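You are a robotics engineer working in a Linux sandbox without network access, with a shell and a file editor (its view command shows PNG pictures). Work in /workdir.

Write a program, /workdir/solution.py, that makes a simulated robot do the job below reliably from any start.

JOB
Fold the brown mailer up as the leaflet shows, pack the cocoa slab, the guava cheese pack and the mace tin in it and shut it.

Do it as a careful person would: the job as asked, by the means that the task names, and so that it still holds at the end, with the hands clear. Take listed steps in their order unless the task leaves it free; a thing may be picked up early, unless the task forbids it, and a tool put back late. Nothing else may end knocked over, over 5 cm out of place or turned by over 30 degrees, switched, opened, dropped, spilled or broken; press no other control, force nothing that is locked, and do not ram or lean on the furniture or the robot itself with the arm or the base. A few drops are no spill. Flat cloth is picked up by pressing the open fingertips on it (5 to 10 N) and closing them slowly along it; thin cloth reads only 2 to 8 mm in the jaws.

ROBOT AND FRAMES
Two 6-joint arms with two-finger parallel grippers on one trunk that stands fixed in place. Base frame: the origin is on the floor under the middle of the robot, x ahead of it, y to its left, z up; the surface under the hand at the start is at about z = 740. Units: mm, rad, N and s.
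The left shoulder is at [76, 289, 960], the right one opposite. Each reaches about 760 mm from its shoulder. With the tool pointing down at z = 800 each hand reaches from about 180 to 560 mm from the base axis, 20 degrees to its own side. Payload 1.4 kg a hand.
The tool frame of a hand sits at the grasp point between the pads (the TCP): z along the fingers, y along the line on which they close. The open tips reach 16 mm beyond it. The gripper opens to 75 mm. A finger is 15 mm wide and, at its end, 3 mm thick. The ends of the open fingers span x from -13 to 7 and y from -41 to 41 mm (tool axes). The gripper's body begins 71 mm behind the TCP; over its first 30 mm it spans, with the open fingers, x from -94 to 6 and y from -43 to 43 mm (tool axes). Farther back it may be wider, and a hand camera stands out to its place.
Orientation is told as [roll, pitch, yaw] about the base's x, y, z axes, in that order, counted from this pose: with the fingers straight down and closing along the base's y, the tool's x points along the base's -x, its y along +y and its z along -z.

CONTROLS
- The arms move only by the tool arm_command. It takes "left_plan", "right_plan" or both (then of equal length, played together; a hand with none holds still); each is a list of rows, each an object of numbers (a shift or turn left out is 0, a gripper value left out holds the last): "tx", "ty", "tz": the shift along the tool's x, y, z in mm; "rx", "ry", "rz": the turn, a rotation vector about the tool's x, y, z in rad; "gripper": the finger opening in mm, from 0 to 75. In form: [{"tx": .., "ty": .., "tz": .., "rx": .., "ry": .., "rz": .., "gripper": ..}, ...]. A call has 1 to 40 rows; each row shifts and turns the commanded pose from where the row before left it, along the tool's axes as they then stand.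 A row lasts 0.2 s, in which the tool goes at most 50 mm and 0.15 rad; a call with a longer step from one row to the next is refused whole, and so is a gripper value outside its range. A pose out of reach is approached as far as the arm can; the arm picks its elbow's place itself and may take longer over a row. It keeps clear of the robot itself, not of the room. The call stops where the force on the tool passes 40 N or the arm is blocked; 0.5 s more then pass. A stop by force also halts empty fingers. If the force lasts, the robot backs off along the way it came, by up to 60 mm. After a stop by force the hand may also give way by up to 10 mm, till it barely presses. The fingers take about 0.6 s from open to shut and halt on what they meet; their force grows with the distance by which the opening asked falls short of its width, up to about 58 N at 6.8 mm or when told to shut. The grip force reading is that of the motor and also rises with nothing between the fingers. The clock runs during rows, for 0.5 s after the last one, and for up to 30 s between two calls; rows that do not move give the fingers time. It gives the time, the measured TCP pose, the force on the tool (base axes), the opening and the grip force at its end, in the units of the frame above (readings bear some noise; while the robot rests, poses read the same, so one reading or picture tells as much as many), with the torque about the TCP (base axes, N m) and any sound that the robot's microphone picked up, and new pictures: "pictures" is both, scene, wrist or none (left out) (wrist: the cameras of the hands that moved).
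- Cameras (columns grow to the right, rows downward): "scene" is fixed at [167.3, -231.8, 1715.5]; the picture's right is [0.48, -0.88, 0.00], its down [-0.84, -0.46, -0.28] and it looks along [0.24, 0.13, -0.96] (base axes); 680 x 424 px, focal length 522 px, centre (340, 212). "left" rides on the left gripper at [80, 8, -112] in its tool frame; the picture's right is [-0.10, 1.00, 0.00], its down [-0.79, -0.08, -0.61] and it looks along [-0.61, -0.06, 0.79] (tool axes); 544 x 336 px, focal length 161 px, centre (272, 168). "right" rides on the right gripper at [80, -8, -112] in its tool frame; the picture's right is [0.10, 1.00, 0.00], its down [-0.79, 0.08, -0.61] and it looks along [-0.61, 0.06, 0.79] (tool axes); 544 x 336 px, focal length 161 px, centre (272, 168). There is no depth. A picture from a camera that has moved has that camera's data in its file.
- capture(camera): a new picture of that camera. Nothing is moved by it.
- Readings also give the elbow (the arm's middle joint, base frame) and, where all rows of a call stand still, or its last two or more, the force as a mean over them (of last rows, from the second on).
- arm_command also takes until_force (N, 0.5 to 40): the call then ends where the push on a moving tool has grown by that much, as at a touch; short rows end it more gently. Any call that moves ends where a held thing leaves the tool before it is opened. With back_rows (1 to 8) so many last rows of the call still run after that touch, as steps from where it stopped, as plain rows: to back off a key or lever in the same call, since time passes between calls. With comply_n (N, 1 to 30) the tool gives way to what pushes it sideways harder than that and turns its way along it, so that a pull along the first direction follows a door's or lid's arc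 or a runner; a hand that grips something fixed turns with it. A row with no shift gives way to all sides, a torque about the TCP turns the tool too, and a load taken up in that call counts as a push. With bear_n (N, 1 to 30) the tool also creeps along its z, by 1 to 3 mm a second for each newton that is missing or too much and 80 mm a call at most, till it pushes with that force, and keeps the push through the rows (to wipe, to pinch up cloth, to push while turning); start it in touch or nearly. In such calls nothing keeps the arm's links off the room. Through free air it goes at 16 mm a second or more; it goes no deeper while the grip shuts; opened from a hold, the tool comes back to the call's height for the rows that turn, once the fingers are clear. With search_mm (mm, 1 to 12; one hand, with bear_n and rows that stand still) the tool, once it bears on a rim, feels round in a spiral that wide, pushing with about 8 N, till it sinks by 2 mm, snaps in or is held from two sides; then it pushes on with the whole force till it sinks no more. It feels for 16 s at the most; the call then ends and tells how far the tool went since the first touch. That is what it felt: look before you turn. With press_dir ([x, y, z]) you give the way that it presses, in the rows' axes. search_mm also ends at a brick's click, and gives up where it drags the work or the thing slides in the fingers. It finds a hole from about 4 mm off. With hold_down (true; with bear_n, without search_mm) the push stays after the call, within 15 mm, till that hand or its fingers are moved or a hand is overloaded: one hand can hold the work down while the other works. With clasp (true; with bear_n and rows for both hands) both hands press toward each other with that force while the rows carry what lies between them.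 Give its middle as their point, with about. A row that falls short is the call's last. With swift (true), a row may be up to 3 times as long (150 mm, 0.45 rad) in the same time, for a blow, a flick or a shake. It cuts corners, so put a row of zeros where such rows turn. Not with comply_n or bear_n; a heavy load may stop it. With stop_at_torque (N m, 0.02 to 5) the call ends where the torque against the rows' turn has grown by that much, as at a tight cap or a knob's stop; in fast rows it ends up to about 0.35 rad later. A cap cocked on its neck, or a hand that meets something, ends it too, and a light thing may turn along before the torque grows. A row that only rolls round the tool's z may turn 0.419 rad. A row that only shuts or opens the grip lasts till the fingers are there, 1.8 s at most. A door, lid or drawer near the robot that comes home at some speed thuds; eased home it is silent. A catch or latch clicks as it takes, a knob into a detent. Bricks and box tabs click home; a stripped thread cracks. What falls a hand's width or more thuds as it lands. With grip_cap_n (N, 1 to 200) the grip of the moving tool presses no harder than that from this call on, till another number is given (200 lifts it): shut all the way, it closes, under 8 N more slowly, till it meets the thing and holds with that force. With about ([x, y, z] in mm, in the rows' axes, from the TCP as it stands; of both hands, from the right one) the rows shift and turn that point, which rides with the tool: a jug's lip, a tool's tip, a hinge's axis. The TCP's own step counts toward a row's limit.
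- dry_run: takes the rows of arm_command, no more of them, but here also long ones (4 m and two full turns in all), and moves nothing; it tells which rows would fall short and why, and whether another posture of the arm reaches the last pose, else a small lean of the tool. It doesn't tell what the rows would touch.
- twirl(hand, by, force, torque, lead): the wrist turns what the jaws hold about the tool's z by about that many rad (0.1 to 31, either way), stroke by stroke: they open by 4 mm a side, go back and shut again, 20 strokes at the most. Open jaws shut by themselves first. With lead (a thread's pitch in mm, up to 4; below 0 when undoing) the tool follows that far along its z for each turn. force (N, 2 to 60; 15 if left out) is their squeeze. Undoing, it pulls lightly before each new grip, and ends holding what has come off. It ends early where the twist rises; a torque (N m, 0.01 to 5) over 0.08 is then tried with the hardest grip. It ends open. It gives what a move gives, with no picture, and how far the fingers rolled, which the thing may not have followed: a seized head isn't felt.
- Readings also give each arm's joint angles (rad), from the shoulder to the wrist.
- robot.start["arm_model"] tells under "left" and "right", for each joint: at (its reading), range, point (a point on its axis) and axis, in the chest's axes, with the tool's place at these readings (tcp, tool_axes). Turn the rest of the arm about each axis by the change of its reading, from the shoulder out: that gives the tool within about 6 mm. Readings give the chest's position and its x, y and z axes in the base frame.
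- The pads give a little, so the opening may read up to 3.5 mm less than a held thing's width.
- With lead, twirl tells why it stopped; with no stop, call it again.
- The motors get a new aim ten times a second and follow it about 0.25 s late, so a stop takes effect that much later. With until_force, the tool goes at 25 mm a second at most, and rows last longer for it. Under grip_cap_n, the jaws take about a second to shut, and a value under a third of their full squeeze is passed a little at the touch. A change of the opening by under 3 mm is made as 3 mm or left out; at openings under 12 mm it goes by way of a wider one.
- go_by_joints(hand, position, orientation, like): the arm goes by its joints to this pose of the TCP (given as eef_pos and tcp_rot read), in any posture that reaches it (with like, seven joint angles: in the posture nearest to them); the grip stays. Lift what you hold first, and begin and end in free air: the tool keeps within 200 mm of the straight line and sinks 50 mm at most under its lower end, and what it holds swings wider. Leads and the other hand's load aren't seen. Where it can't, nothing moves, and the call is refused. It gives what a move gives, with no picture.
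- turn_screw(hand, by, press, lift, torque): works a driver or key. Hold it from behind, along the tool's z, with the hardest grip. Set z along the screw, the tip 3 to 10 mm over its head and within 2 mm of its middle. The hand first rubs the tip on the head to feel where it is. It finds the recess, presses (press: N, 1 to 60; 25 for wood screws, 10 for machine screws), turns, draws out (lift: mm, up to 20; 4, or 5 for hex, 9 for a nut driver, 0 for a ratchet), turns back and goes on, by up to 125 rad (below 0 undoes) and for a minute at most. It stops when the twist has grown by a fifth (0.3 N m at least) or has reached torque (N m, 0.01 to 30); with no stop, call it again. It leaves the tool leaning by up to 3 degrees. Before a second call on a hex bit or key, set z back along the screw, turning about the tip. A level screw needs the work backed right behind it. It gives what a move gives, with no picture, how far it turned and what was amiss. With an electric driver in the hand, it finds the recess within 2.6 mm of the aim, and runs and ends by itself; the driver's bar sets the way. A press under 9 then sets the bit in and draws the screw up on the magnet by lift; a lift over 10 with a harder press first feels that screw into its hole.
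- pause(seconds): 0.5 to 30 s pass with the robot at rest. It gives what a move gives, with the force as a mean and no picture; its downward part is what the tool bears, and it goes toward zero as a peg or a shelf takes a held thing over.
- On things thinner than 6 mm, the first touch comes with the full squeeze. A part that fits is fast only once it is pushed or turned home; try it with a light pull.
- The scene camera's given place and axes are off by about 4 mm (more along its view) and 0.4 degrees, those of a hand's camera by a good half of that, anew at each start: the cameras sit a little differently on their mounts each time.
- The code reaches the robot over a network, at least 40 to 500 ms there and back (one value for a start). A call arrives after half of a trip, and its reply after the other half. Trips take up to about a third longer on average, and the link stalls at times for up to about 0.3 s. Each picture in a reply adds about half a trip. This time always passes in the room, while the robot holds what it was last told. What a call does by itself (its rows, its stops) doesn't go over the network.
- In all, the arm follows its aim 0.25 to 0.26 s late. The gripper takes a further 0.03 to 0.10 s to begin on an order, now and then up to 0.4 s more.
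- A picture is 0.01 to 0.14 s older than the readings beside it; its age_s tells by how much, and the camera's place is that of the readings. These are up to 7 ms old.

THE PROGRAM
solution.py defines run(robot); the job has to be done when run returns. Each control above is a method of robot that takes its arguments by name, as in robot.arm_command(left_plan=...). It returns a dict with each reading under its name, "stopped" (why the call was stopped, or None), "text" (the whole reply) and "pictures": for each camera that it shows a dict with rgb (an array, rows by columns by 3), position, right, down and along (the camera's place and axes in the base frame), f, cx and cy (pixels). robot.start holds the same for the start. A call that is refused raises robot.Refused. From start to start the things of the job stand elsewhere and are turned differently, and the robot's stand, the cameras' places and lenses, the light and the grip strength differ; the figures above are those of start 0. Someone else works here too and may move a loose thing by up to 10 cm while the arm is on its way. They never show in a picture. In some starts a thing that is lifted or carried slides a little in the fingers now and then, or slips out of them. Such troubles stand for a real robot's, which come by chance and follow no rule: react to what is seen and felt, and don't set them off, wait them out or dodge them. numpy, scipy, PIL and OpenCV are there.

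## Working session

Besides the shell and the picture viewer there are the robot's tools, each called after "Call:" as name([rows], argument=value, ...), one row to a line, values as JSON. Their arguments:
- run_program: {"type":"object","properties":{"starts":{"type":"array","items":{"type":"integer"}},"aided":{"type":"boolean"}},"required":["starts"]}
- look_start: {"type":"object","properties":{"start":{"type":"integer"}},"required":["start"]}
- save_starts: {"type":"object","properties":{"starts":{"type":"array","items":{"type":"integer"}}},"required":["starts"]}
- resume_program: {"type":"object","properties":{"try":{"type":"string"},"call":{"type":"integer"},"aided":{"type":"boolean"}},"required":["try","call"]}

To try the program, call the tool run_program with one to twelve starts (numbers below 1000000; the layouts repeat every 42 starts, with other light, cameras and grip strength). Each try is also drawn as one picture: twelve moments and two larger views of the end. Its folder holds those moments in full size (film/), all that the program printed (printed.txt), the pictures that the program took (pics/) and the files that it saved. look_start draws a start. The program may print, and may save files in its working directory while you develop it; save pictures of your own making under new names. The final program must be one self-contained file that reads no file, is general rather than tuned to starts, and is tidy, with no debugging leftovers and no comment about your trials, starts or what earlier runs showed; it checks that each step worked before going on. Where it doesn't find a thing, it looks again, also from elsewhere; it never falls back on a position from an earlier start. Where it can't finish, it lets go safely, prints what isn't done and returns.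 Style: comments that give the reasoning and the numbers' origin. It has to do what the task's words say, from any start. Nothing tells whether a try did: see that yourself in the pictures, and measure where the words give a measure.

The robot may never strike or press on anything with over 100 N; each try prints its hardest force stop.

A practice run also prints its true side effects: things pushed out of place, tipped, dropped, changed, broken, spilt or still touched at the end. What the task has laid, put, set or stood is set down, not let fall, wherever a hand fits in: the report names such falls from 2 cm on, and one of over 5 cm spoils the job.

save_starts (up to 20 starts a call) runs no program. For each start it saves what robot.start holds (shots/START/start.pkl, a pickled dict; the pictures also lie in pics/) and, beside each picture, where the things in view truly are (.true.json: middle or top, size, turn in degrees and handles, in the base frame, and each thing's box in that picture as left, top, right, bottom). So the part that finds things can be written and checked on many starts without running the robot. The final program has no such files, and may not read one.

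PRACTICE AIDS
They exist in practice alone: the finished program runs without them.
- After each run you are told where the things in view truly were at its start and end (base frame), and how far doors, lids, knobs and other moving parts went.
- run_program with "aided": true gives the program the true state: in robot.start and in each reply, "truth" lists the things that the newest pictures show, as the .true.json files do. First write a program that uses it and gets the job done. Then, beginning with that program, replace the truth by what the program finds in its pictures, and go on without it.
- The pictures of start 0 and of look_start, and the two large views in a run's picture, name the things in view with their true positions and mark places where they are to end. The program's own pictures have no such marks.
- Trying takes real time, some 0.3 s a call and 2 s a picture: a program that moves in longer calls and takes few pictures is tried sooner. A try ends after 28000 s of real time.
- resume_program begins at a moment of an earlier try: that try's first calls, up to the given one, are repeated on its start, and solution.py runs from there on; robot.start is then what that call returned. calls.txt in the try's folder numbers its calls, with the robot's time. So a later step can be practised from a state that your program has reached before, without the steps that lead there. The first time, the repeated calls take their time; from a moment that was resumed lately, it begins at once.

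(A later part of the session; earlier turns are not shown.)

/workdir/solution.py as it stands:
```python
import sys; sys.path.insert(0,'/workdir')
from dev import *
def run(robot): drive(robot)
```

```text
truly, parts that move: brown mailer left inner wall turns from 90 (shut) to 0 (open) degrees: -0 at the start, -0 to 110.5 on the way, 91.5 at the end; brown mailer left wall top turns from 90 (shut) to 0 (open) degrees: -0 at the start, -0 to 99.4 on the way, 87.9 at the end; brown mailer left outer wall turns from 90 (shut) to 0 (open) degrees: -0 at the start, -0 to 90.4 on the way, 89.6 at the end; brown mailer left front ear turns from 90 (shut) to 0 (open) degrees: -0 at the start, -54.3 to 140.5 on the way, 89.4 at the end; brown mailer left back ear turns from 90 (shut) to 0 (open) degrees: 0 at the start, -28.2 to 150.3 on the way, 89.5 at the end; brown mailer right front ear turns from 90 (shut) to 0 (open) degrees: -0 at the start, -54.3 to 141.6 on the way, 89.4 at the end; brown mailer right outer wall turns from 90 (shut) to 0 (open) degrees: -0 at the start, -0 to 90.4 on the way, 89.6 at the end; brown mailer right wall top turns from 90 (shut) to 0 (open) degrees: -0 at the start, -0 to 98.9 on the way, 88.2 at the end
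   303 lock_side/squeeze_side/stroke_side STOP row 3 (right hand): the held thing left the tool; the commanded pose is
0@0[] 1@50[0,1,1] 2@70[2] 3@118[2] 4@146[2] 5@181[1] 6@190[1,1,1] 7@257[1,1,1] 8@312[1] 9@326[1] 10@340[1] 11@354[1] 12@371[1] 13@388[1,1] DONE n=438 1027s real 1562s

start 19: the program ran to its end; ended at 1272 s after 530 calls; force stops 0; side effects: none; picture: runs/085_start19/film.png
truly, at the start (base frame, mm): brown mailer middle [312.0, -224.0, 741.0], turned 75.0 degrees; cocoa slab middle [391.0, 84.0, 748.0], turned -180.0 degrees; brown mailer inside top [308.0, -223.0, 743.0], turned 75.0 degrees; guava cheese pack middle [299.0, 148.0, 748.0], turned 171.0 degrees; mace tin middle [326.0, -498.0, 748.0], turned 122.0 degrees; brown mailer right inner wall middle [360.0, -43.0, 741.0], turned to -0.0 degrees (shut 90.0, open 0.0); brown mailer right wall top middle [351.0, -77.0, 741.0], turned to -0.0 degrees (shut 90.0, open 0.0); brown mailer right back ear middle [259.0, -103.0, 741.0], turned to 0.0 degrees (shut 90.0, open 0.0); brown mailer left outer wall middle [283.0, -336.0, 741.0], turned to -0.0 degrees (shut 90.0, open 0.0); brown mailer right outer wall middle [342.0, -112.0, 741.0], turned to -0.0 degrees (shut 90.0, open 0.0); brown mailer left back ear middle [206.0, -302.0, 741.0], turned to 0.0 degrees (shut 90.0, open 0.0); brown mailer right lid wing middle [176.0, -89.0, 741.0], turned to 0.0 degrees (shut 90.0, open 0.0); brown mailer back wall middle [231.0, -202.0, 741.0], turned to -0.0 degrees (shut 90.0, open 0.0); brown mailer left wall top middle [273.0, -371.0, 741.0], turned to -0.0 degrees (shut 90.0, open 0.0); brown mailer left front ear middle [366.0, -344.0, 741.0], turned to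 -0.0 degrees (shut 90.0, open 0.0); brown mailer front wall middle [393.0, -245.0, 741.0], turned to 0.0 degrees (shut 90.0, open 0.0)
truly, at the end (base frame, mm): brown mailer right wall top middle [386.0, -81.0, 807.0], turned to 87.4 degrees (shut 90.0, open 0.0); brown mailer left wall top middle [401.0, 79.0, 807.0], turned to 87.9 degrees (shut 90.0, open 0.0); brown mailer right outer wall middle [386.0, -84.0, 774.0], turned to 89.6 degrees (shut 90.0, open 0.0); brown mailer left outer wall middle [402.0, 82.0, 774.0], turned to 89.6 degrees (shut 90.0, open 0.0); brown mailer right inner wall middle [386.0, -77.0, 775.0], turned to 91.9 degrees (shut 90.0, open 0.0); brown mailer left inner wall middle [401.0, 75.0, 775.0], turned to 91.4 degrees (shut 90.0, open 0.0); brown mailer lid middle [394.0, -1.0, 804.0], turned to 91.5 degrees (shut 90.0, open 0.0); brown mailer front wall middle [342.0, 4.0, 774.0], turned to 89.2 degrees (shut 90.0, open 0.0); brown mailer back wall middle [444.0, -6.0, 774.0], turned to 91.2 degrees (shut 90.0, open 0.0); leaflet middle [717.0, -162.0, 873.0], turned -96.0 degrees
truly, parts that move: brown mailer right inner wall turns from 90 (shut) to 0 (open) degrees: -0 at the start, -0 to 110.8 on the way, 91.9 at the end; brown mailer right wall top turns from 90 (shut) to 0 (open) degrees: -0 at the start, -0 to 98.4 on the way, 87.4 at the end; brown mailer right back ear turns from 90 (shut) to 0 (open) degrees: 0 at the start, -38.7 to 157.1 on the way, 89.5 at the end; brown mailer left outer wall turns from 90 (shut) to 0 (open) degrees: -0 at the start, -0 to 90.4 on the way, 89.6 at the end; brown mailer right outer wall turns from 90 (shut) to 0 (open) degrees: -0 at the start, -0 to 90.4 on the way, 89.6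 at the end; brown mailer left back ear turns from 90 (shut) to 0 (open) degrees: 0 at the start, -38.7 to 157.8 on the way, 89.5 at the end; brown mailer right lid wing turns from 90 (shut) to 0 (open) degrees: 0 at the start, 0 to 172 on the way, 95.4 at the end; brown mailer back wall turns from 90 (shut) to 0 (open) degrees: -0 at the start, -0 to 150.8 on the way, 91.2 at the end
   206 insist/prise_front CLIP right row 7: would meet the robot's body; short by 8.0 mm and 0.052 rad)
   428 insist/put_in STOP row 12 (right hand): the held thing left the tool; the commanded pose i
0@0[] 1@50[1,1,1] 2@80[10] 3@200[3] 4@240[2] 5@277[1] 6@286[1,1,1] 7@341[1,1,1] 8@391[1] 9@405[1] 10@419[2] 11@446[1] 12@463[1] 13@480[1,1] DONE n=530 1270s real 1715s

start 20: the program ran to its end; ended at 982 s after 472 calls; force stops 0; side effects: none; picture: runs/085_start20/film.png
truly, at the start (base frame, mm): brown mailer middle [477.0, 107.0, 741.0], turned -155.0 degrees; cocoa slab middle [286.0, 192.0, 748.0], turned 167.0 degrees; brown mailer inside top [478.0, 104.0, 743.0], turned -155.0 degrees; guava cheese pack middle [425.0, 357.0, 748.0], turned 173.0 degrees; mace tin middle [413.0, -233.0, 748.0], turned 177.0 degrees; brown mailer right inner wall middle [308.0, 27.0, 741.0], turned to -0.0 degrees (shut 90.0, open 0.0); brown mailer right wall top middle [339.0, 42.0, 741.0], turned to -0.0 degrees (shut 90.0, open 0.0); brown mailer right outer wall middle [372.0, 58.0, 741.0], turned to -0.0 degrees (shut 90.0, open 0.0); brown mailer right back ear middle [419.0, -11.0, 741.0], turned to 0.0 degrees (shut 90.0, open 0.0); brown mailer right front ear middle [349.0, 138.0, 741.0], turned to -0.0 degrees (shut 90.0, open 0.0); brown mailer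 front wall middle [441.0, 183.0, 741.0], turned to 0.0 degrees (shut 90.0, open 0.0); brown mailer right lid wing middle [461.0, -84.0, 741.0], turned to 0.0 degrees (shut 90.0, open 0.0); brown mailer left front ear middle [534.0, 226.0, 741.0], turned to -0.0 degrees (shut 90.0, open 0.0); brown mailer back wall middle [513.0, 31.0, 741.0], turned to -0.0 degrees (shut 90.0, open 0.0); brown mailer lid middle [548.0, -43.0, 741.0], turned to -0.0 degrees (shut 90.0, open 0.0); brown mailer left outer wall middle [581.0, 157.0, 741.0], turned to -0.0 degrees (shut 90.0, open 0.0)
truly, at the end (base frame, mm): brown mailer middle [395.0, 6.0, 741.0], turned -91.0 degrees; brown mailer left wall top middle [396.0, 87.0, 806.0], turned to 92.8 degrees (shut 90.0, open 0.0); brown mailer right wall top middle [394.0, -74.0, 807.0], turned to 88.6 degrees (shut 90.0, open 0.0); brown mailer left outer wall middle [396.0, 90.0, 774.0], turned to 89.6 degrees (shut 90.0, open 0.0); brown mailer left inner wall middle [396.0, 83.0, 775.0], turned to 86.6 degrees (shut 90.0, open 0.0); brown mailer right outer wall middle [394.0, -77.0, 774.0], turned to 89.6 degrees (shut 90.0, open 0.0); brown mailer right inner wall middle [394.0, -70.0, 775.0], turned to 90.8 degrees (shut 90.0, open 0.0); brown mailer lid middle [395.0, 6.0, 804.0], turned to 91.5 degrees (shut 90.0, open 0.0); brown mailer front wall middle [343.0, 7.0, 774.0], turned to 89.2 degrees (shut 90.0, open 0.0); brown mailer back wall middle [446.0, 6.0, 774.0], turned to 91.2 degrees (shut 90.0, open 0.0)
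truly, parts that move: brown mailer right inner wall turns from 90 (shut) to 0 (open) degrees: -0 at the start, -0 to 110.4 on the way, 90.8 at the end; brown mailer right wall top turns from 90 (shut) to 0 (open) degrees: -0 at the start, -0 to 98.1 on the way, 88.6 at the end; brown mailer right outer wall turns from 90 (shut) to 0 (open) degrees: -0 at the start, -0 to 90.4 on the way, 89.6 at the end; brown mailer right back ear turns from 90 (shut) to 0 (open) degrees: 0 at the start, -31.7 to 166.1 on the way, 89.5 at the end; brown mailer right front ear turns from 90 (shut) to 0 (open) degrees: -0 at the start, -49.8 to 141.5 on the way, 89.4 at the end; brown mailer front wall turns from 90 (shut) to 0 (open) degrees: 0 at the start, 0 to 152.4 on the way, 89.2 at the end; brown mailer right lid wing turns from 90 (shut) to 0 (open) degrees: 0 at the start, 0 to 172 on the way, 95.4 at the end; brown mailer left front ear turns from 90 (shut) to 0 (open) degrees: -0 at the start, -49.8 to 138.6 on the way, 89.4 at the end
0@0[] 1@50[0,1,2] 2@82[5] 3@157[3] 4@198[2] 5@233[1] 6@242[1,1,1] 7@296[1,1,1] 8@344[1] 9@358[1] 10@374[1] 11@388[1] 12@405[1] 13@422[1,1] DONE n=472 982s real 1440s

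start 21: the program ran to its end; ended at 996 s after 465 calls; force stops 0; side effects: none; picture: runs/085_start21/film.png
truly, at the start (base frame, mm): brown mailer middle [410.0, -30.0, 741.0], turned -84.0 degrees; cocoa slab middle [313.0, 315.0, 748.0], turned 25.0 degrees; brown mailer inside top [414.0, -29.0, 743.0], turned -84.0 degrees; guava cheese pack middle [478.0, 200.0, 748.0], turned 67.0 degrees; mace tin middle [307.0, -396.0, 748.0], turned 8.0 degrees; brown mailer left inner wall middle [390.0, 156.0, 741.0], turned to -0.0 degrees (shut 90.0, open 0.0); brown mailer left wall top middle [394.0, 121.0, 741.0], turned to -0.0 degrees (shut 90.0, open 0.0); brown mailer left outer wall middle [398.0, 86.0, 741.0], turned to -0.0 degrees (shut 90.0, open 0.0); brown mailer left front ear middle [317.0, 63.0, 741.0], turned to -0.0 degrees (shut 90.0, open 0.0); brown mailer right front ear middle [339.0, -141.0, 741.0], turned to -0.0 degrees (shut 90.0, open 0.0); brown mailer left back ear middle [481.0, 81.0, 741.0], turned to 0.0 degrees (shut 90.0, open 0.0); brown mailer front wall middle [327.0, -39.0, 741.0], turned to 0.0 degrees (shut 90.0, open 0.0); brown mailer right outer wall middle [423.0, -145.0, 741.0], turned to -0.0 degrees (shut 90.0, open 0.0); brown mailer right wall top middle [427.0, -181.0, 741.0], turned to -0.0 degrees (shut 90.0, open 0.0); brown mailer right inner wall middle [430.0, -215.0, 741.0], turned to -0.0 degrees (shut 90.0, open 0.0); brown mailer left lid wing middle [565.0, 84.0, 741.0], turned to 0.0 degrees (shut 90.0, open 0.0)
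truly, at the end (base frame, mm): brown mailer left wall top middle [389.0, 90.0, 806.0], turned to 92.8 degrees (shut 90.0, open 0.0); brown mailer left outer wall middle [389.0, 93.0, 774.0], turned to 89.6 degrees (shut 90.0, open 0.0); brown mailer right wall top middle [387.0, -70.0, 807.0], turned to 87.6 degrees (shut 90.0, open 0.0); brown mailer left inner wall middle [389.0, 86.0, 775.0], turned to 86.6 degrees (shut 90.0, open 0.0); brown mailer right outer wall middle [387.0, -74.0, 774.0], turned to 89.6 degrees (shut 90.0, open 0.0); brown mailer right inner wall middle [387.0, -67.0, 775.0], turned to 91.8 degrees (shut 90.0, open 0.0); brown mailer lid middle [388.0, 10.0, 804.0], turned to 91.5 degrees (shut 90.0, open 0.0); brown mailer front wall middle [336.0, 11.0, 774.0], turned to 89.2 degrees (shut 90.0, open 0.0)
truly, parts that move: brown mailer left inner wall turns from 90 (shut) to 0 (open) degrees: -0 at the start, -0 to 112.3 on the way, 86.6 at the end; brown mailer left wall top turns from 90 (shut) to 0 (open) degrees: -0 at the start, -0 to 98.8 on the way, 92.8 at the end; brown mailer left outer wall turns from 90 (shut) to 0 (open) degrees: -0 at the start, -0 to 90.4 on the way, 89.6 at the end; brown mailer left front ear turns from 90 (shut) to 0 (open) degrees: -0 at the start, -65.7 to 138.8 on the way, 89.4 at the end; brown mailer right front ear turns from 90 (shut) to 0 (open) degrees: -0 at the start, -65.7 to 141 on the way, 89.4 at the end; brown mailer left back ear turns from 90 (shut) to 0 (open) degrees: 0 at the start, -48.7 to 162.6 on the way, 89.5 at the end; brown mailer front wall turns from 90 (shut) to 0 (open) degrees: 0 at the start, 0 to 157.2 on the way, 89.2 at the end; brown mailer right outer wall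 turns from 90 (shut) to 0 (open) degrees: -0 at the start, -0 to 90.4 on the way, 89.6 at the end
0@0[] 1@50[1,1,1] 2@82[3] 3@139[3] 4@179[2] 5@214[1] 6@223[1,1,1] 7@291[1,1,1] 8@339[1] 9@353[1] 10@367[1] 11@381[1] 12@398[1] 13@415[1,1] DONE n=465 996s real 1440s

start 24: the program ran to its end; ended at 157 s after 101 calls; force stops 0; side effects: none; picture: runs/085_start24/film.png
truly, at the start (base frame, mm): brown mailer middle [461.0, 53.0, 741.0], turned -164.0 degrees; cocoa slab middle [394.0, 343.0, 748.0], turned -166.0 degrees; brown mailer inside top [462.0, 49.0, 743.0], turned -164.0 degrees; guava cheese pack middle [367.0, 231.0, 748.0], turned -40.0 degrees; mace tin middle [391.0, -247.0, 748.0], turned -155.0 degrees; brown mailer right inner wall middle [281.0, 1.0, 741.0], turned to -0.0 degrees (shut 90.0, open 0.0); brown mailer right wall top middle [315.0, 10.0, 741.0], turned to -0.0 degrees (shut 90.0, open 0.0); brown mailer right outer wall middle [349.0, 20.0, 741.0], turned to -0.0 degrees (shut 90.0, open 0.0); brown mailer right back ear middle [385.0, -55.0, 741.0], turned to 0.0 degrees (shut 90.0, open 0.0); brown mailer right lid wing middle [415.0, -133.0, 741.0], turned to 0.0 degrees (shut 90.0, open 0.0); brown mailer right front ear middle [339.0, 103.0, 741.0], turned to -0.0 degrees (shut 90.0, open 0.0); brown mailer back wall middle [484.0, -28.0, 741.0], turned to -0.0 degrees (shut 90.0, open 0.0); brown mailer front wall middle [438.0, 133.0, 741.0], turned to 0.0 degrees (shut 90.0, open 0.0); brown mailer lid middle [507.0, -107.0, 741.0], turned to -0.0 degrees (shut 90.0, open 0.0); brown mailer tuck flap middle [529.0, -183.0, 741.0], turned to -0.0 degrees (shut 90.0, open 0.0); brown mailer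 left front ear middle [536.0, 161.0, 741.0], turned to -0.0 degrees (shut 90.0, open 0.0)
truly, at the end (base frame, mm): brown mailer middle [411.0, 63.0, 742.0], turned -162.0 degrees; cocoa slab middle [352.0, 362.0, 748.0], turned -168.0 degrees; brown mailer inside top [413.0, 60.0, 743.0], turned -162.0 degrees; guava cheese pack middle [455.0, 402.0, 748.0], turned 14.0 degrees; mace tin middle [362.0, -352.0, 748.0], turned 169.0 degrees; brown mailer left front ear middle [484.0, 173.0, 742.0], turned to 0.0 degrees (shut 90.0, open 0.0); brown mailer front wall middle [386.0, 143.0, 742.0], turned to 0.0 degrees (shut 90.0, open 0.0); brown mailer left outer wall middle [522.0, 99.0, 742.0], turned to 0.0 degrees (shut 90.0, open 0.0); brown mailer left wall top middle [556.0, 110.0, 742.0], turned to 0.0 degrees (shut 90.0, open 0.0); brown mailer right front ear middle [289.0, 111.0, 742.0], turned to 0.0 degrees (shut 90.0, open 0.0); brown mailer right lid wing middle [371.0, -124.0, 742.0], turned to 0.0 degrees (shut 90.0, open 0.0); brown mailer tuck flap middle [486.0, -170.0, 741.0], turned to 0.0 degrees (shut 90.0, open 0.0); brown mailer left inner wall middle [589.0, 120.0, 742.0], turned to -0.0 degrees (shut 90.0, open 0.0); brown mailer right outer wall middle [301.0, 28.0, 742.0], turned to 0.0 degrees (shut 90.0, open 0.0); brown mailer left back ear middle [534.0, 16.0, 742.0], turned to 0.0 degrees (shut 90.0, open 0.0); brown mailer lid middle [462.0, -95.0, 742.0], turned to 0.0 degrees (shut 90.0, open 0.0)
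truly, parts that move: brown mailer right inner wall turns from 90 (shut) to 0 (open) degrees: -0 at the start, -0 to -0 on the way, -0 at the end; brown mailer right wall top turns from 90 (shut) to 0 (open) degrees: -0 at the start, -0 to -0 on the way, 0 at the end; brown mailer right outer wall turns from 90 (shut) to 0 (open) degrees: -0 at the start, -0 to -0 on the way, 0 at the end; brown mailer right back ear turns from 90 (shut) to 0 (open) degrees: 0 at the start, 0 to 0 on the way, 0 at the end; brown mailer right lid wing turns from 90 (shut) to 0 (open) degrees: 0 at the start, 0 to 0 on the way, 0 at the end; brown mailer right front ear turns from 90 (shut) to 0 (open) degrees: -0 at the start, -0 to -0 on the way, 0 at the end; brown mailer back wall turns from 90 (shut) to 0 (open) degrees: -0 at the start, -0 to -0 on the way, -0 at the end; brown mailer front wall turns from 90 (shut) to 0 (open) degrees: 0 at the start, 0 to 0 on the way, 0 at the end
0@0[] 1@52[1,1,1] 2@82[1] FAIL Failed the mailer is not to be seen n=101 156s real 141s

start 25: the program ran to its end; ended at 1055 s after 455 calls; force stops 0; side effects: none; picture: runs/085_start25/film.png
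truly, at the start (base frame, mm): brown mailer middle [447.0, 33.0, 741.0], turned 2.0 degrees; cocoa slab middle [555.0, 455.0, 748.0], turned 9.0 degrees; brown mailer inside top [446.0, 37.0, 743.0], turned 2.0 degrees; guava cheese pack middle [510.0, 356.0, 748.0], turned 174.0 degrees; mace tin middle [467.0, -149.0, 748.0], turned -27.0 degrees; brown mailer left inner wall middle [260.0, 27.0, 741.0], turned to -0.0 degrees (shut 90.0, open 0.0); brown mailer left front ear middle [347.0, -53.0, 741.0], turned to -0.0 degrees (shut 90.0, open 0.0); brown mailer left wall top middle [295.0, 28.0, 741.0], turned to -0.0 degrees (shut 90.0, open 0.0); brown mailer left outer wall middle [331.0, 30.0, 741.0], turned to -0.0 degrees (shut 90.0, open 0.0); brown mailer left back ear middle [341.0, 112.0, 741.0], turned to 0.0 degrees (shut 90.0, open 0.0); brown mailer front wall middle [449.0, -50.0, 741.0], turned to 0.0 degrees (shut 90.0, open 0.0); brown mailer back wall middle [444.0, 117.0, 741.0], turned to -0.0 degrees (shut 90.0, open 0.0); brown mailer left lid wing middle [345.0, 196.0, 741.0], turned to 0.0 degrees (shut 90.0, open 0.0); brown mailer right front ear middle [552.0, -46.0, 741.0], turned to -0.0 degrees (shut 90.0, open 0.0); brown mailer lid middle [441.0, 200.0, 741.0], turned to -0.0 degrees (shut 90.0, open 0.0); brown mailer right outer wall middle [563.0, 37.0, 741.0], turned to -0.0 degrees (shut 90.0, open 0.0)
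truly, at the end (base frame, mm): brown mailer right wall top middle [391.0, -80.0, 807.0], turned to 88.2 degrees (shut 90.0, open 0.0); brown mailer left wall top middle [402.0, 81.0, 807.0], turned to 89.7 degrees (shut 90.0, open 0.0); brown mailer right outer wall middle [391.0, -83.0, 774.0], turned to 89.6 degrees (shut 90.0, open 0.0); brown mailer left outer wall middle [403.0, 84.0, 774.0], turned to 89.6 degrees (shut 90.0, open 0.0); brown mailer right inner wall middle [391.0, -76.0, 775.0], turned to 91.1 degrees (shut 90.0, open 0.0); brown mailer left inner wall middle [402.0, 77.0, 775.0], turned to 89.7 degrees (shut 90.0, open 0.0); brown mailer left lid wing middle [403.0, 70.0, 781.0], turned to 95.5 degrees (shut 90.0, open 0.0); brown mailer lid middle [397.0, 0.0, 804.0], turned to 91.5 degrees (shut 90.0, open 0.0); brown mailer front wall middle [345.0, 4.0, 774.0], turned to 89.2 degrees (shut 90.0, open 0.0)
truly, parts that move: brown mailer left inner wall turns from 90 (shut) to 0 (open) degrees: -0 at the start, -0 to 110.2 on the way, 89.7 at the end; brown mailer left front ear turns from 90 (shut) to 0 (open) degrees: -0 at the start, -59.9 to 139.2 on the way, 89.4 at the end; brown mailer left wall top turns from 90 (shut) to 0 (open) degrees: -0 at the start, -0 to 98.9 on the way, 89.7 at the end; brown mailer left outer wall turns from 90 (shut) to 0 (open) degrees: -0 at the start, -0 to 90.4 on the way, 89.6 at the end; brown mailer left back ear turns from 90 (shut) to 0 (open) degrees: 0 at the start, -49.2 to 160.2 on the way, 89.5 at the end; brown mailer front wall turns from 90 (shut) to 0 (open) degrees: 0 at the start, 0 to 155.4 on the way, 89.2 at the end; brown mailer back wall turns from 90 (shut) to 0 (open) degrees: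 -0 at the start, -0 to 153.6 on the way, 91.2 at the end; brown mailer left lid wing turns from 90 (shut) to 0 (open) degrees: 0 at the start, 0 to 172 on the way, 95.5 at the end
0@0[] 1@50[0,1,1] 2@70[6] 3@154[2] 4@182[2] 5@217[1] 6@226[1,1,1] 7@278[1,1,1] 8@326[1] 9@340[1] 10@354[1] 11@368[1] 12@388[1] 13@405[1,1] DONE n=455 1054s real 1530s

start 26: the program ran to its end; ended at 1181 s after 457 calls; force stops 0; side effects: none; picture: runs/085_start26/film.png
truly, at the start (base frame, mm): brown mailer middle [461.0, -77.0, 741.0], turned 23.0 degrees; cocoa slab middle [282.0, 249.0, 748.0], turned 96.0 degrees; brown mailer inside top [460.0, -74.0, 743.0], turned 23.0 degrees; guava cheese pack middle [421.0, 274.0, 748.0], turned -122.0 degrees; mace tin middle [363.0, -482.0, 748.0], turned 142.0 degrees; brown mailer left outer wall middle [355.0, -123.0, 741.0], turned to -0.0 degrees (shut 90.0, open 0.0); brown mailer left wall top middle [322.0, -137.0, 741.0], turned to -0.0 degrees (shut 90.0, open 0.0); brown mailer left front ear middle [399.0, -193.0, 741.0], turned to -0.0 degrees (shut 90.0, open 0.0); brown mailer tuck flap middle [365.0, 148.0, 741.0], turned to -0.0 degrees (shut 90.0, open 0.0); brown mailer left inner wall middle [289.0, -151.0, 741.0], turned to -0.0 degrees (shut 90.0, open 0.0); brown mailer left lid wing middle [308.0, 38.0, 741.0], turned to 0.0 degrees (shut 90.0, open 0.0); brown mailer lid middle [396.0, 76.0, 741.0], turned to -0.0 degrees (shut 90.0, open 0.0); brown mailer left back ear middle [335.0, -42.0, 741.0], turned to 0.0 degrees (shut 90.0, open 0.0); brown mailer front wall middle [494.0, -154.0, 741.0], turned to 0.0 degrees (shut 90.0, open 0.0); brown mailer back wall middle [428.0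, 0.0, 741.0], turned to -0.0 degrees (shut 90.0, open 0.0); brown mailer right lid wing middle [484.0, 113.0, 741.0], turned to 0.0 degrees (shut 90.0, open 0.0)
truly, at the end (base frame, mm): brown mailer left wall top middle [412.0, 93.0, 806.0], turned to 92.7 degrees (shut 90.0, open 0.0); brown mailer left outer wall middle [413.0, 96.0, 774.0], turned to 89.6 degrees (shut 90.0, open 0.0); brown mailer right wall top middle [405.0, -67.0, 807.0], turned to 88.9 degrees (shut 90.0, open 0.0); brown mailer left inner wall middle [412.0, 89.0, 775.0], turned to 86.6 degrees (shut 90.0, open 0.0); brown mailer right outer wall middle [404.0, -70.0, 774.0], turned to 89.6 degrees (shut 90.0, open 0.0); brown mailer right inner wall middle [405.0, -63.0, 775.0], turned to 90.5 degrees (shut 90.0, open 0.0); brown mailer lid middle [409.0, 13.0, 804.0], turned to 91.5 degrees (shut 90.0, open 0.0); brown mailer front wall middle [357.0, 16.0, 774.0], turned to 89.2 degrees (shut 90.0, open 0.0)
truly, parts that move: brown mailer left outer wall turns from 90 (shut) to 0 (open) degrees: -0 at the start, -0 to 90.4 on the way, 89.6 at the end; brown mailer left wall top turns from 90 (shut) to 0 (open) degrees: -0 at the start, -0 to 98.9 on the way, 92.7 at the end; brown mailer left front ear turns from 90 (shut) to 0 (open) degrees: -0 at the start, -62.6 to 140.4 on the way, 89.4 at the end; brown mailer tuck flap turns from 90 (shut) to 0 (open) degrees: -0 at the start, -0.5 to 115.3 on the way, 88.1 at the end; brown mailer left inner wall turns from 90 (shut) to 0 (open) degrees: -0 at the start, -0 to 110.2 on the way, 86.6 at the end; brown mailer left lid wing turns from 90 (shut) to 0 (open) degrees: 0 at the start, 0 to 172 on the way, 97.6 at the end;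 brown mailer lid turns from 90 (shut) to 0 (open) degrees: -0 at the start, -9.2 to 91.5 on the way, 91.5 at the end; brown mailer left back ear turns from 90 (shut) to 0 (open) degrees: 0 at the start, -49.2 to 157.2 on the way, 89.5 at the end
0@0[] 1@50[0,1,2] 2@74[6] 3@158[2] 4@186[2] 5@221[1] 6@230[1,1,1] 7@283[1,1,1] 8@331[1] 9@345[1] 10@359[1] 11@373[1] 12@390[1] 13@407[1,1] DONE n=457 1178s real 1660s

start 27: the program ran to its end; ended at 977 s after 466 calls; force stops 0; side effects: none; picture: runs/085_start27/film.png
truly, at the start (base frame, mm): brown mailer middle [442.0, -290.0, 741.0], turned -1.0 degrees; cocoa slab middle [497.0, 97.0, 748.0], turned 116.0 degrees; brown mailer inside top [443.0, -286.0, 743.0], turned -1.0 degrees; guava cheese pack middle [391.0, 94.0, 748.0], turned -70.0 degrees; mace tin middle [360.0, -536.0, 748.0], turned 147.0 degrees; brown mailer left lid wing middle [348.0, -123.0, 741.0], turned to 0.0 degrees (shut 90.0, open 0.0); brown mailer tuck flap middle [445.0, -45.0, 741.0], turned to -0.0 degrees (shut 90.0, open 0.0); brown mailer left back ear middle [341.0, -207.0, 741.0], turned to 0.0 degrees (shut 90.0, open 0.0); brown mailer lid middle [444.0, -124.0, 741.0], turned to -0.0 degrees (shut 90.0, open 0.0); brown mailer left front ear middle [339.0, -372.0, 741.0], turned to -0.0 degrees (shut 90.0, open 0.0); brown mailer left wall top middle [291.0, -289.0, 741.0], turned to -0.0 degrees (shut 90.0, open 0.0); brown mailer left outer wall middle [326.0, -289.0, 741.0], turned to -0.0 degrees (shut 90.0, open 0.0); brown mailer left inner wall middle [256.0, -288.0, 741.0], turned to -0.0 degrees (shut 90.0, open 0.0); brown mailer front wall middle [442.0, -374.0, 741.0], turned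 to 0.0 degrees (shut 90.0, open 0.0); brown mailer back wall middle [443.0, -206.0, 741.0], turned to -0.0 degrees (shut 90.0, open 0.0); brown mailer right lid wing middle [540.0, -125.0, 741.0], turned to 0.0 degrees (shut 90.0, open 0.0)
truly, at the end (base frame, mm): brown mailer left wall top middle [388.0, 84.0, 807.0], turned to 87.8 degrees (shut 90.0, open 0.0); brown mailer left outer wall middle [388.0, 87.0, 774.0], turned to 89.6 degrees (shut 90.0, open 0.0); brown mailer right wall top middle [388.0, -77.0, 807.0], turned to 88.6 degrees (shut 90.0, open 0.0); brown mailer left inner wall middle [388.0, 80.0, 775.0], turned to 91.6 degrees (shut 90.0, open 0.0); brown mailer right outer wall middle [388.0, -80.0, 774.0], turned to 89.6 degrees (shut 90.0, open 0.0); brown mailer right inner wall middle [388.0, -73.0, 775.0], turned to 90.8 degrees (shut 90.0, open 0.0); brown mailer lid middle [388.0, 4.0, 804.0], turned to 91.5 degrees (shut 90.0, open 0.0); brown mailer front wall middle [336.0, 4.0, 774.0], turned to 89.2 degrees (shut 90.0, open 0.0); brown mailer tuck flap middle [339.0, 4.0, 773.0], turned to 88.1 degrees (shut 90.0, open 0.0); brown mailer back wall middle [439.0, 4.0, 774.0], turned to 91.2 degrees (shut 90.0, open 0.0)
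truly, parts that move: brown mailer left lid wing turns from 90 (shut) to 0 (open) degrees: 0 at the start, 0 to 172 on the way, 94.4 at the end; brown mailer tuck flap turns from 90 (shut) to 0 (open) degrees: -0 at the start, -0.9 to 123.5 on the way, 88.1 at the end; brown mailer left back ear turns from 90 (shut) to 0 (open) degrees: 0 at the start, -30.7 to 152.6 on the way, 89.5 at the end; brown mailer lid turns from 90 (shut) to 0 (open) degrees: -0 at the start, -7.7 to 91.5 on the way, 91.5 at the end; brown mailer left front ear turns from 90 (shut) to 0 (open) degrees: -0 at the start, -45.9 to 140 on the way, 89.4 at the end; brown mailer left wall top turns from 90 (shut) to 0 (open) degrees: -0 at the start, -0 to 98.7 on the way, 87.8 at the end; brown mailer left outer wall turns from 90 (shut) to 0 (open) degrees: -0 at the start, -0 to 90.4 on the way, 89.6 at the end; brown mailer left inner wall turns from 90 (shut) to 0 (open) degrees: -0 at the start, -0 to 110.3 on the way, 91.6 at the end
   1 survey/travel CLIP right row 6: would meet the other arm; short by 28.0 mm and 0.0 rad)
   2 survey/travel/settle CLIP right row 1: would meet the other arm; short by 15.0 mm and 0.0 rad)
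0@0[] 1@52[0,1,1] 2@72[5] 3@147[3] 4@188[2] 5@226[1] 6@235[1,1,1] 7@290[1,1,1] 8@340[1] 9@354[1] 10@368[1] 11@382[1] 12@399[1] 13@416[1,1] DONE n=466 977s real 1401s

start 31: the program ran to its end; ended at 1017 s after 456 calls; force stops 0; side effects: none; picture: runs/085_start31/film.png
truly, at the start (base frame, mm): brown mailer middle [406.0, 39.0, 741.0], turned 59.0 degrees; cocoa slab middle [612.0, 264.0, 748.0], turned 161.0 degrees; brown mailer inside top [403.0, 41.0, 743.0], turned 59.0 degrees; guava cheese pack middle [476.0, 429.0, 748.0], turned -19.0 degrees; mace tin middle [454.0, -241.0, 748.0], turned -107.0 degrees; brown mailer right lid wing middle [314.0, 207.0, 741.0], turned to 0.0 degrees (shut 90.0, open 0.0); brown mailer right back ear middle [389.0, 169.0, 741.0], turned to 0.0 degrees (shut 90.0, open 0.0); brown mailer lid middle [264.0, 125.0, 741.0], turned to -0.0 degrees (shut 90.0, open 0.0); brown mailer back wall middle [335.0, 82.0, 741.0], turned to -0.0 degrees (shut 90.0, open 0.0); brown mailer right outer wall middle [467.0, 138.0, 741.0], turned to -0.0 degrees (shut 90.0, open 0.0); brown mailer right wall top middle [485.0, 168.0, 741.0], turned to -0.0 degrees (shut 90.0, open 0.0); brown mailer tuck flap middle [197.0, 166.0, 741.0], turned to -0.0 degrees (shut 90.0, open 0.0); brown mailer right inner wall middle [504.0, 198.0, 741.0], turned to -0.0 degrees (shut 90.0, open 0.0); brown mailer left inner wall middle [309.0, -121.0, 741.0], turned to -0.0 degrees (shut 90.0, open 0.0); brown mailer left wall top middle [327.0, -91.0, 741.0], turned to -0.0 degrees (shut 90.0, open 0.0); brown mailer left back ear middle [282.0, -6.0, 741.0], turned to 0.0 degrees (shut 90.0, open 0.0)
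truly, at the end (base frame, mm): brown mailer middle [389.0, 13.0, 741.0], turned -92.0 degrees; brown mailer left wall top middle [391.0, 93.0, 807.0], turned to 89.0 degrees (shut 90.0, open 0.0); brown mailer left outer wall middle [391.0, 97.0, 774.0], turned to 89.6 degrees (shut 90.0, open 0.0); brown mailer right wall top middle [386.0, -67.0, 807.0], turned to 89.7 degrees (shut 90.0, open 0.0); brown mailer left inner wall middle [391.0, 90.0, 775.0], turned to 90.4 degrees (shut 90.0, open 0.0); brown mailer left lid wing middle [392.0, 83.0, 780.0], turned to 95.2 degrees (shut 90.0, open 0.0); brown mailer right outer wall middle [386.0, -70.0, 774.0], turned to 89.6 degrees (shut 90.0, open 0.0); brown mailer right inner wall middle [386.0, -63.0, 775.0], turned to 89.7 degrees (shut 90.0, open 0.0); brown mailer lid middle [389.0, 13.0, 804.0], turned to 91.5 degrees (shut 90.0, open 0.0); brown mailer front wall middle [337.0, 15.0, 774.0], turned to 89.2 degrees (shut 90.0, open 0.0); brown mailer back wall middle [439.0, 12.0, 774.0], turned to 91.2 degrees (shut 90.0, open 0.0)
truly, parts that move: brown mailer right lid wing turns from 90 (shut) to 0 (open) degrees: 0 at the start, 0 to 172 on the way, 95.2 at the end; brown mailer right back ear turns from 90 (shut) to 0 (open) degrees: 0 at the start, -49.9 to 165 on the way, 89.5 at the end; brown mailer lid turns from 90 (shut) to 0 (open) degrees: -0 at the start, -8.8 to 91.5 on the way, 91.5 at the end; brown mailer back wall turns from 90 (shut) to 0 (open) degrees: -0 at the start, -0 to 153.8 on the way, 91.2 at the end; brown mailer right outer wall turns from 90 (shut) to 0 (open) degrees: -0 at the start, -0 to 90.4 on the way, 89.6 at the end; brown mailer right wall top turns from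 90 (shut) to 0 (open) degrees: -0 at the start, -0 to 99 on the way, 89.7 at the end; brown mailer tuck flap turns from 90 (shut) to 0 (open) degrees: -0 at the start, -0.6 to 124.1 on the way, 88.1 at the end; brown mailer right inner wall turns from 90 (shut) to 0 (open) degrees: -0 at the start, -0 to 110.6 on the way, 89.7 at the end
0@0[] 1@50[0,1,1] 2@70[6] 3@154[2] 4@182[2] 5@217[1] 6@226[1,1,1] 7@280[1,1,1] 8@330[1] 9@344[1] 10@358[1] 11@372[1] 12@389[1] 13@406[1,1] DONE n=456 1016s real 1446s

start 32: the program ran to its end; ended at 967 s after 454 calls; force stops 0; side effects: none; picture: runs/085_start32/film.png
truly, at the start (base frame, mm): brown mailer middle [238.0, -37.0, 741.0], turned -89.0 degrees; cocoa slab middle [351.0, 344.0, 748.0], turned -121.0 degrees; brown mailer inside top [242.0, -37.0, 743.0], turned -89.0 degrees; guava cheese pack middle [456.0, 206.0, 748.0], turned 8.0 degrees; mace tin middle [448.0, -280.0, 748.0], turned 57.0 degrees; brown mailer right back ear middle [322.0, -139.0, 741.0], turned to 0.0 degrees (shut 90.0, open 0.0); brown mailer back wall middle [322.0, -36.0, 741.0], turned to -0.0 degrees (shut 90.0, open 0.0); brown mailer right lid wing middle [405.0, -131.0, 741.0], turned to 0.0 degrees (shut 90.0, open 0.0); brown mailer lid middle [404.0, -35.0, 741.0], turned to -0.0 degrees (shut 90.0, open 0.0); brown mailer right outer wall middle [239.0, -153.0, 741.0], turned to -0.0 degrees (shut 90.0, open 0.0); brown mailer right wall top middle [240.0, -189.0, 741.0], turned to -0.0 degrees (shut 90.0, open 0.0); brown mailer right inner wall middle [240.0, -224.0, 741.0], turned to -0.0 degrees (shut 90.0, open 0.0); brown mailer left back ear middle [319.0, 67.0, 741.0], turned to 0.0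 degrees (shut 90.0, open 0.0); brown mailer tuck flap middle [483.0, -34.0, 741.0], turned to -0.0 degrees (shut 90.0, open 0.0); brown mailer left wall top middle [236.0, 115.0, 741.0], turned to -0.0 degrees (shut 90.0, open 0.0); brown mailer left inner wall middle [236.0, 150.0, 741.0], turned to -0.0 degrees (shut 90.0, open 0.0)
truly, at the end (base frame, mm): brown mailer middle [399.0, 7.0, 741.0], turned -91.0 degrees; brown mailer left wall top middle [401.0, 87.0, 807.0], turned to 88.2 degrees (shut 90.0, open 0.0); brown mailer right wall top middle [397.0, -73.0, 807.0], turned to 88.3 degrees (shut 90.0, open 0.0); brown mailer left outer wall middle [401.0, 90.0, 774.0], turned to 89.6 degrees (shut 90.0, open 0.0); brown mailer left inner wall middle [401.0, 83.0, 775.0], turned to 91.1 degrees (shut 90.0, open 0.0); brown mailer right outer wall middle [397.0, -77.0, 774.0], turned to 89.6 degrees (shut 90.0, open 0.0); brown mailer right inner wall middle [397.0, -69.0, 775.0], turned to 91.0 degrees (shut 90.0, open 0.0); brown mailer lid middle [399.0, 7.0, 804.0], turned to 91.5 degrees (shut 90.0, open 0.0); brown mailer front wall middle [347.0, 8.0, 774.0], turned to 89.2 degrees (shut 90.0, open 0.0); brown mailer back wall middle [450.0, 6.0, 774.0], turned to 91.2 degrees (shut 90.0, open 0.0); leaflet middle [741.0, -118.0, 873.0], turned -109.0 degrees
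truly, parts that move: brown mailer right back ear turns from 90 (shut) to 0 (open) degrees: 0 at the start, -44.3 to 168.5 on the way, 89.5 at the end; brown mailer back wall turns from 90 (shut) to 0 (open) degrees: -0 at the start, -0.1 to 152.3 on the way, 91.2 at the end; brown mailer right lid wing turns from 90 (shut) to 0 (open) degrees: 0 at the start, 0 to 172 on the way, 95.5 at the end; brown mailer lid turns from 90 (shut) to 0 (open) degrees: -0 at the start, -10.6 to 91.5 on the way, 91.5 at the end; brown mailer right outer wall turns from 90 (shut) to 0 (open) degrees: -0 at the start, -0 to 90.4 on the way, 89.6 at the end; brown mailer right wall top turns from 90 (shut) to 0 (open) degrees: -0 at the start, -0 to 99 on the way, 88.3 at the end; brown mailer right inner wall turns from 90 (shut) to 0 (open) degrees: -0 at the start, -0 to 110.3 on the way, 91 at the end; brown mailer left back ear turns from 90 (shut) to 0 (open) degrees: 0 at the start, -44.3 to 161.2 on the way, 89.5 at the end
0@0[] 1@50[1,0,1] 2@70[3] 3@127[4] 4@177[2] 5@212[1] 6@221[1,1,1] 7@279[1,1,1] 8@327[1] 9@341[1] 10@356[1] 11@370[1] 12@387[1] 13@404[1,1] DONE n=454 967s real 1458s
```

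```bash
cd /workdir && cp main.py solution.py; cut -c1-200 runs/085_start143/dev.txt | head -50; echo; cut -c1-200 runs/085_start24/dev.txt | tail -32
```

```text
  0 0s  at=(465,-12,741,110,0) cocoa=(260,277,748,129,0) guava=(307,136,748,61,0) mace =(533,-421,748,-3,0)
@0 0s STEP finding the things
@50 80s STEP clearing the table
@50 80s try 1: the cocoa slab stays in the way
  53 90s set_aside/pick/travel cocoa=(247,262,748,129,0) l[-339   96   54]g70.6
  54 90s set_aside/pick cocoa=(229,240,748,128,0)
@54 90s try 2: the cocoa slab stays in the way
  55 93s set_aside/sight/travel cocoa=(200,208,748,129,0) l[-307  170  128]g70.6
  57 96s set_aside/sight/travel  CLIP left  row 9: would meet the robot's body; short by 1.0 mm and 0.087 rad) l[-321  168  127]g70.6
  58 97s sight/travel/settle  CLIP left  row 3: would meet the robot's body; short by 2.0 mm and 0.105 rad) l[-325  163  127]g70.6
  83 133s set_aside/sight/travel  CLIP left  row 7: would meet the robot's body; short by 4.0 mm and 0.087 rad) l[-314  202  128]g69.8
  84 134s sight/travel/settle  CLIP left  row 1: would meet the robot's body; short by 4.0 mm and 0.087 rad) l[-313  202  128]g69.8
  87 137s sight/survey/travel  CLIP left  row 3: would meet the robot's body; short by 6.0 mm and 0.035 rad) l[-355  216  149]g0.0
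  88 138s survey/travel/settle  CLIP left  row 1: would meet the robot's body; short by 14.0 mm and 0.0 rad) l[-357  214  150]g0.0
  92 141s sight/survey/travel  CLIP left  row 1: would meet the robot's body; short by 13.0 mm and 0.105 rad) l[-357  214  150]g0.0
  93 142s survey/travel/settle  CLIP left  row 1: would meet the robot's body; short by 21.0 mm and 0.07 rad) l[-357  213  150]g0.0
  97 146s sight/survey/travel  CLIP left  row 1: would meet the robot's body; short by 18.0 mm and 0.122 rad) l[-357  213  150]g0.0
  98 147s survey/travel/settle  CLIP left  row 1: would meet the robot's body; short by 17.0 mm and 0.087 rad) l[-357  213  150]g0.0
  101 151s sight/survey/travel  CLIP left  row 15: joint 6 at its end  l[-267  174  108]g0.0
  108 163s set_aside/sight/travel  CLIP left  row 7: would meet the robot's body; short by 4.0 mm and 0.105 rad) l[-308  213  126]g69.8
  109 164s sight/travel/settle  CLIP left  row 1: would meet the robot's body; short by 4.0 mm and 0.07 rad) l[-308  212  126]g69.8
^^^^^^^^^^^^^^^^^^^^^^^^^^^^^^^^^^^^^^^^^^^^
                 and self.grip_for(self.goods[name], [PACKING_GRIP]), 6)
                 ^^^^^^^^^^^^^^^^^^^^^^^^^^^^^^^^^^^^^^^^^^^^^^^^^^^^^^^
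  File "/workdir/dev.py", line 48, in persist
    try: super().persist(what,go,done,*a)
         ~~~~~~~~~~~~~~~^^^^^^^^^^^^^^^^^
  File "/workdir/main.py", line 1164, in persist
    attempt()
    ~~~~~~~^^
  File "/workdir/dev.py", line 46, in go
    try: attempt()
         ~~~~~~~^^
  File "/workdir/main.py", line 1362, in set_aside
    place = self.sight(name)
  File "/workdir/main.py", line 1301, in sight
    raise Failed(f'the {name} is not to be seen')
main.Failed: the cocoa slab is not to be seen

FINAL {'F': 0, 'B': 0, 'lid': 0, 'flap': 0, 'fe+': 0, 'be+': 0, 'o+': 0, 't+': 0, 'i+': 0, 'w+': 0, 'fe-': 0, 'be-': 0, 'o-': 0, 't-': 0, 'i-': 0, 'w-': 0, 'at': (465, -12, 741, 110, 0), 'cocoa': (200

  81 131s set_aside/put guava=(455,402,751,14,1) l[  96 -341    8]g41.7
  82 133s set_aside/put guava=(455,402,748,14,0) l[  94 -342   63]g50.7
@82 133s STEP laying the blank out
@82 133s try 1: the blank could not be dragged into place
  87 144s drag at=(429,61,742,-163,0) l[-34  35   3]g0.0
  88 145s drag at=(414,63,741,-162,0) l[-53  28   2]g0.0
  90 148s drag at=(411,63,742,-162,0) l[-52  28  92]g0.0
  92 see l drag/find_flat/look BAD 2 0.18/25 [  0 -13  66] 
  94 see l drag/find_flat/look BAD 2 0.15/22 [-60 -42  36] 
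  96 see l drag/find_flat/look BAD 2 0.13/15 [-63 -36  34] 
  98 see l drag/find_flat/look BAD 2 0.15/20 [-49 -46  37] 
~~~~~^^^^^^^^^^^^^^^^^^^^^^^^^^^^^^^^^^^^^^^^^^^^^^^^^^^^^^^^^^^^^^^^^^^^^^^^^^^^^^^^^^^^^^^^^^^^
  File "/workdir/dev.py", line 48, in persist
    try: super().persist(what,go,done,*a)
         ~~~~~~~~~~~~~~~^^^^^^^^^^^^^^^^^
  File "/workdir/main.py", line 1164, in persist
    attempt()
    ~~~~~~~^^
  File "/workdir/dev.py", line 46, in go
    try: attempt()
         ~~~~~~~^^
  File "/workdir/main.py", line 1432, in drag
    self.find_flat()
    ~~~~~~~~~~~~~~^^
  File "/workdir/main.py", line 1390, in find_flat
    self.look(side)
    ~~~~~~~~~^^^^^^
  File "/workdir/main.py", line 1132, in look
    raise Failed('the mailer is not to be seen')
main.Failed: the mailer is not to be seen

FINAL {'F': 0, 'B': 0, 'lid': 0, 'flap': 0, 'fe+': 0, 'be+': 0, 'o+': 0, 't+': 0, 'i+': 0, 'w+': 0, 'fe-': 0, 'be-': 0, 'o-': 0, 't-': 0, 'i-': 0, 'w-': 0, 'at': (411, 63, 742, -162, 0), 'cocoa': (352
```

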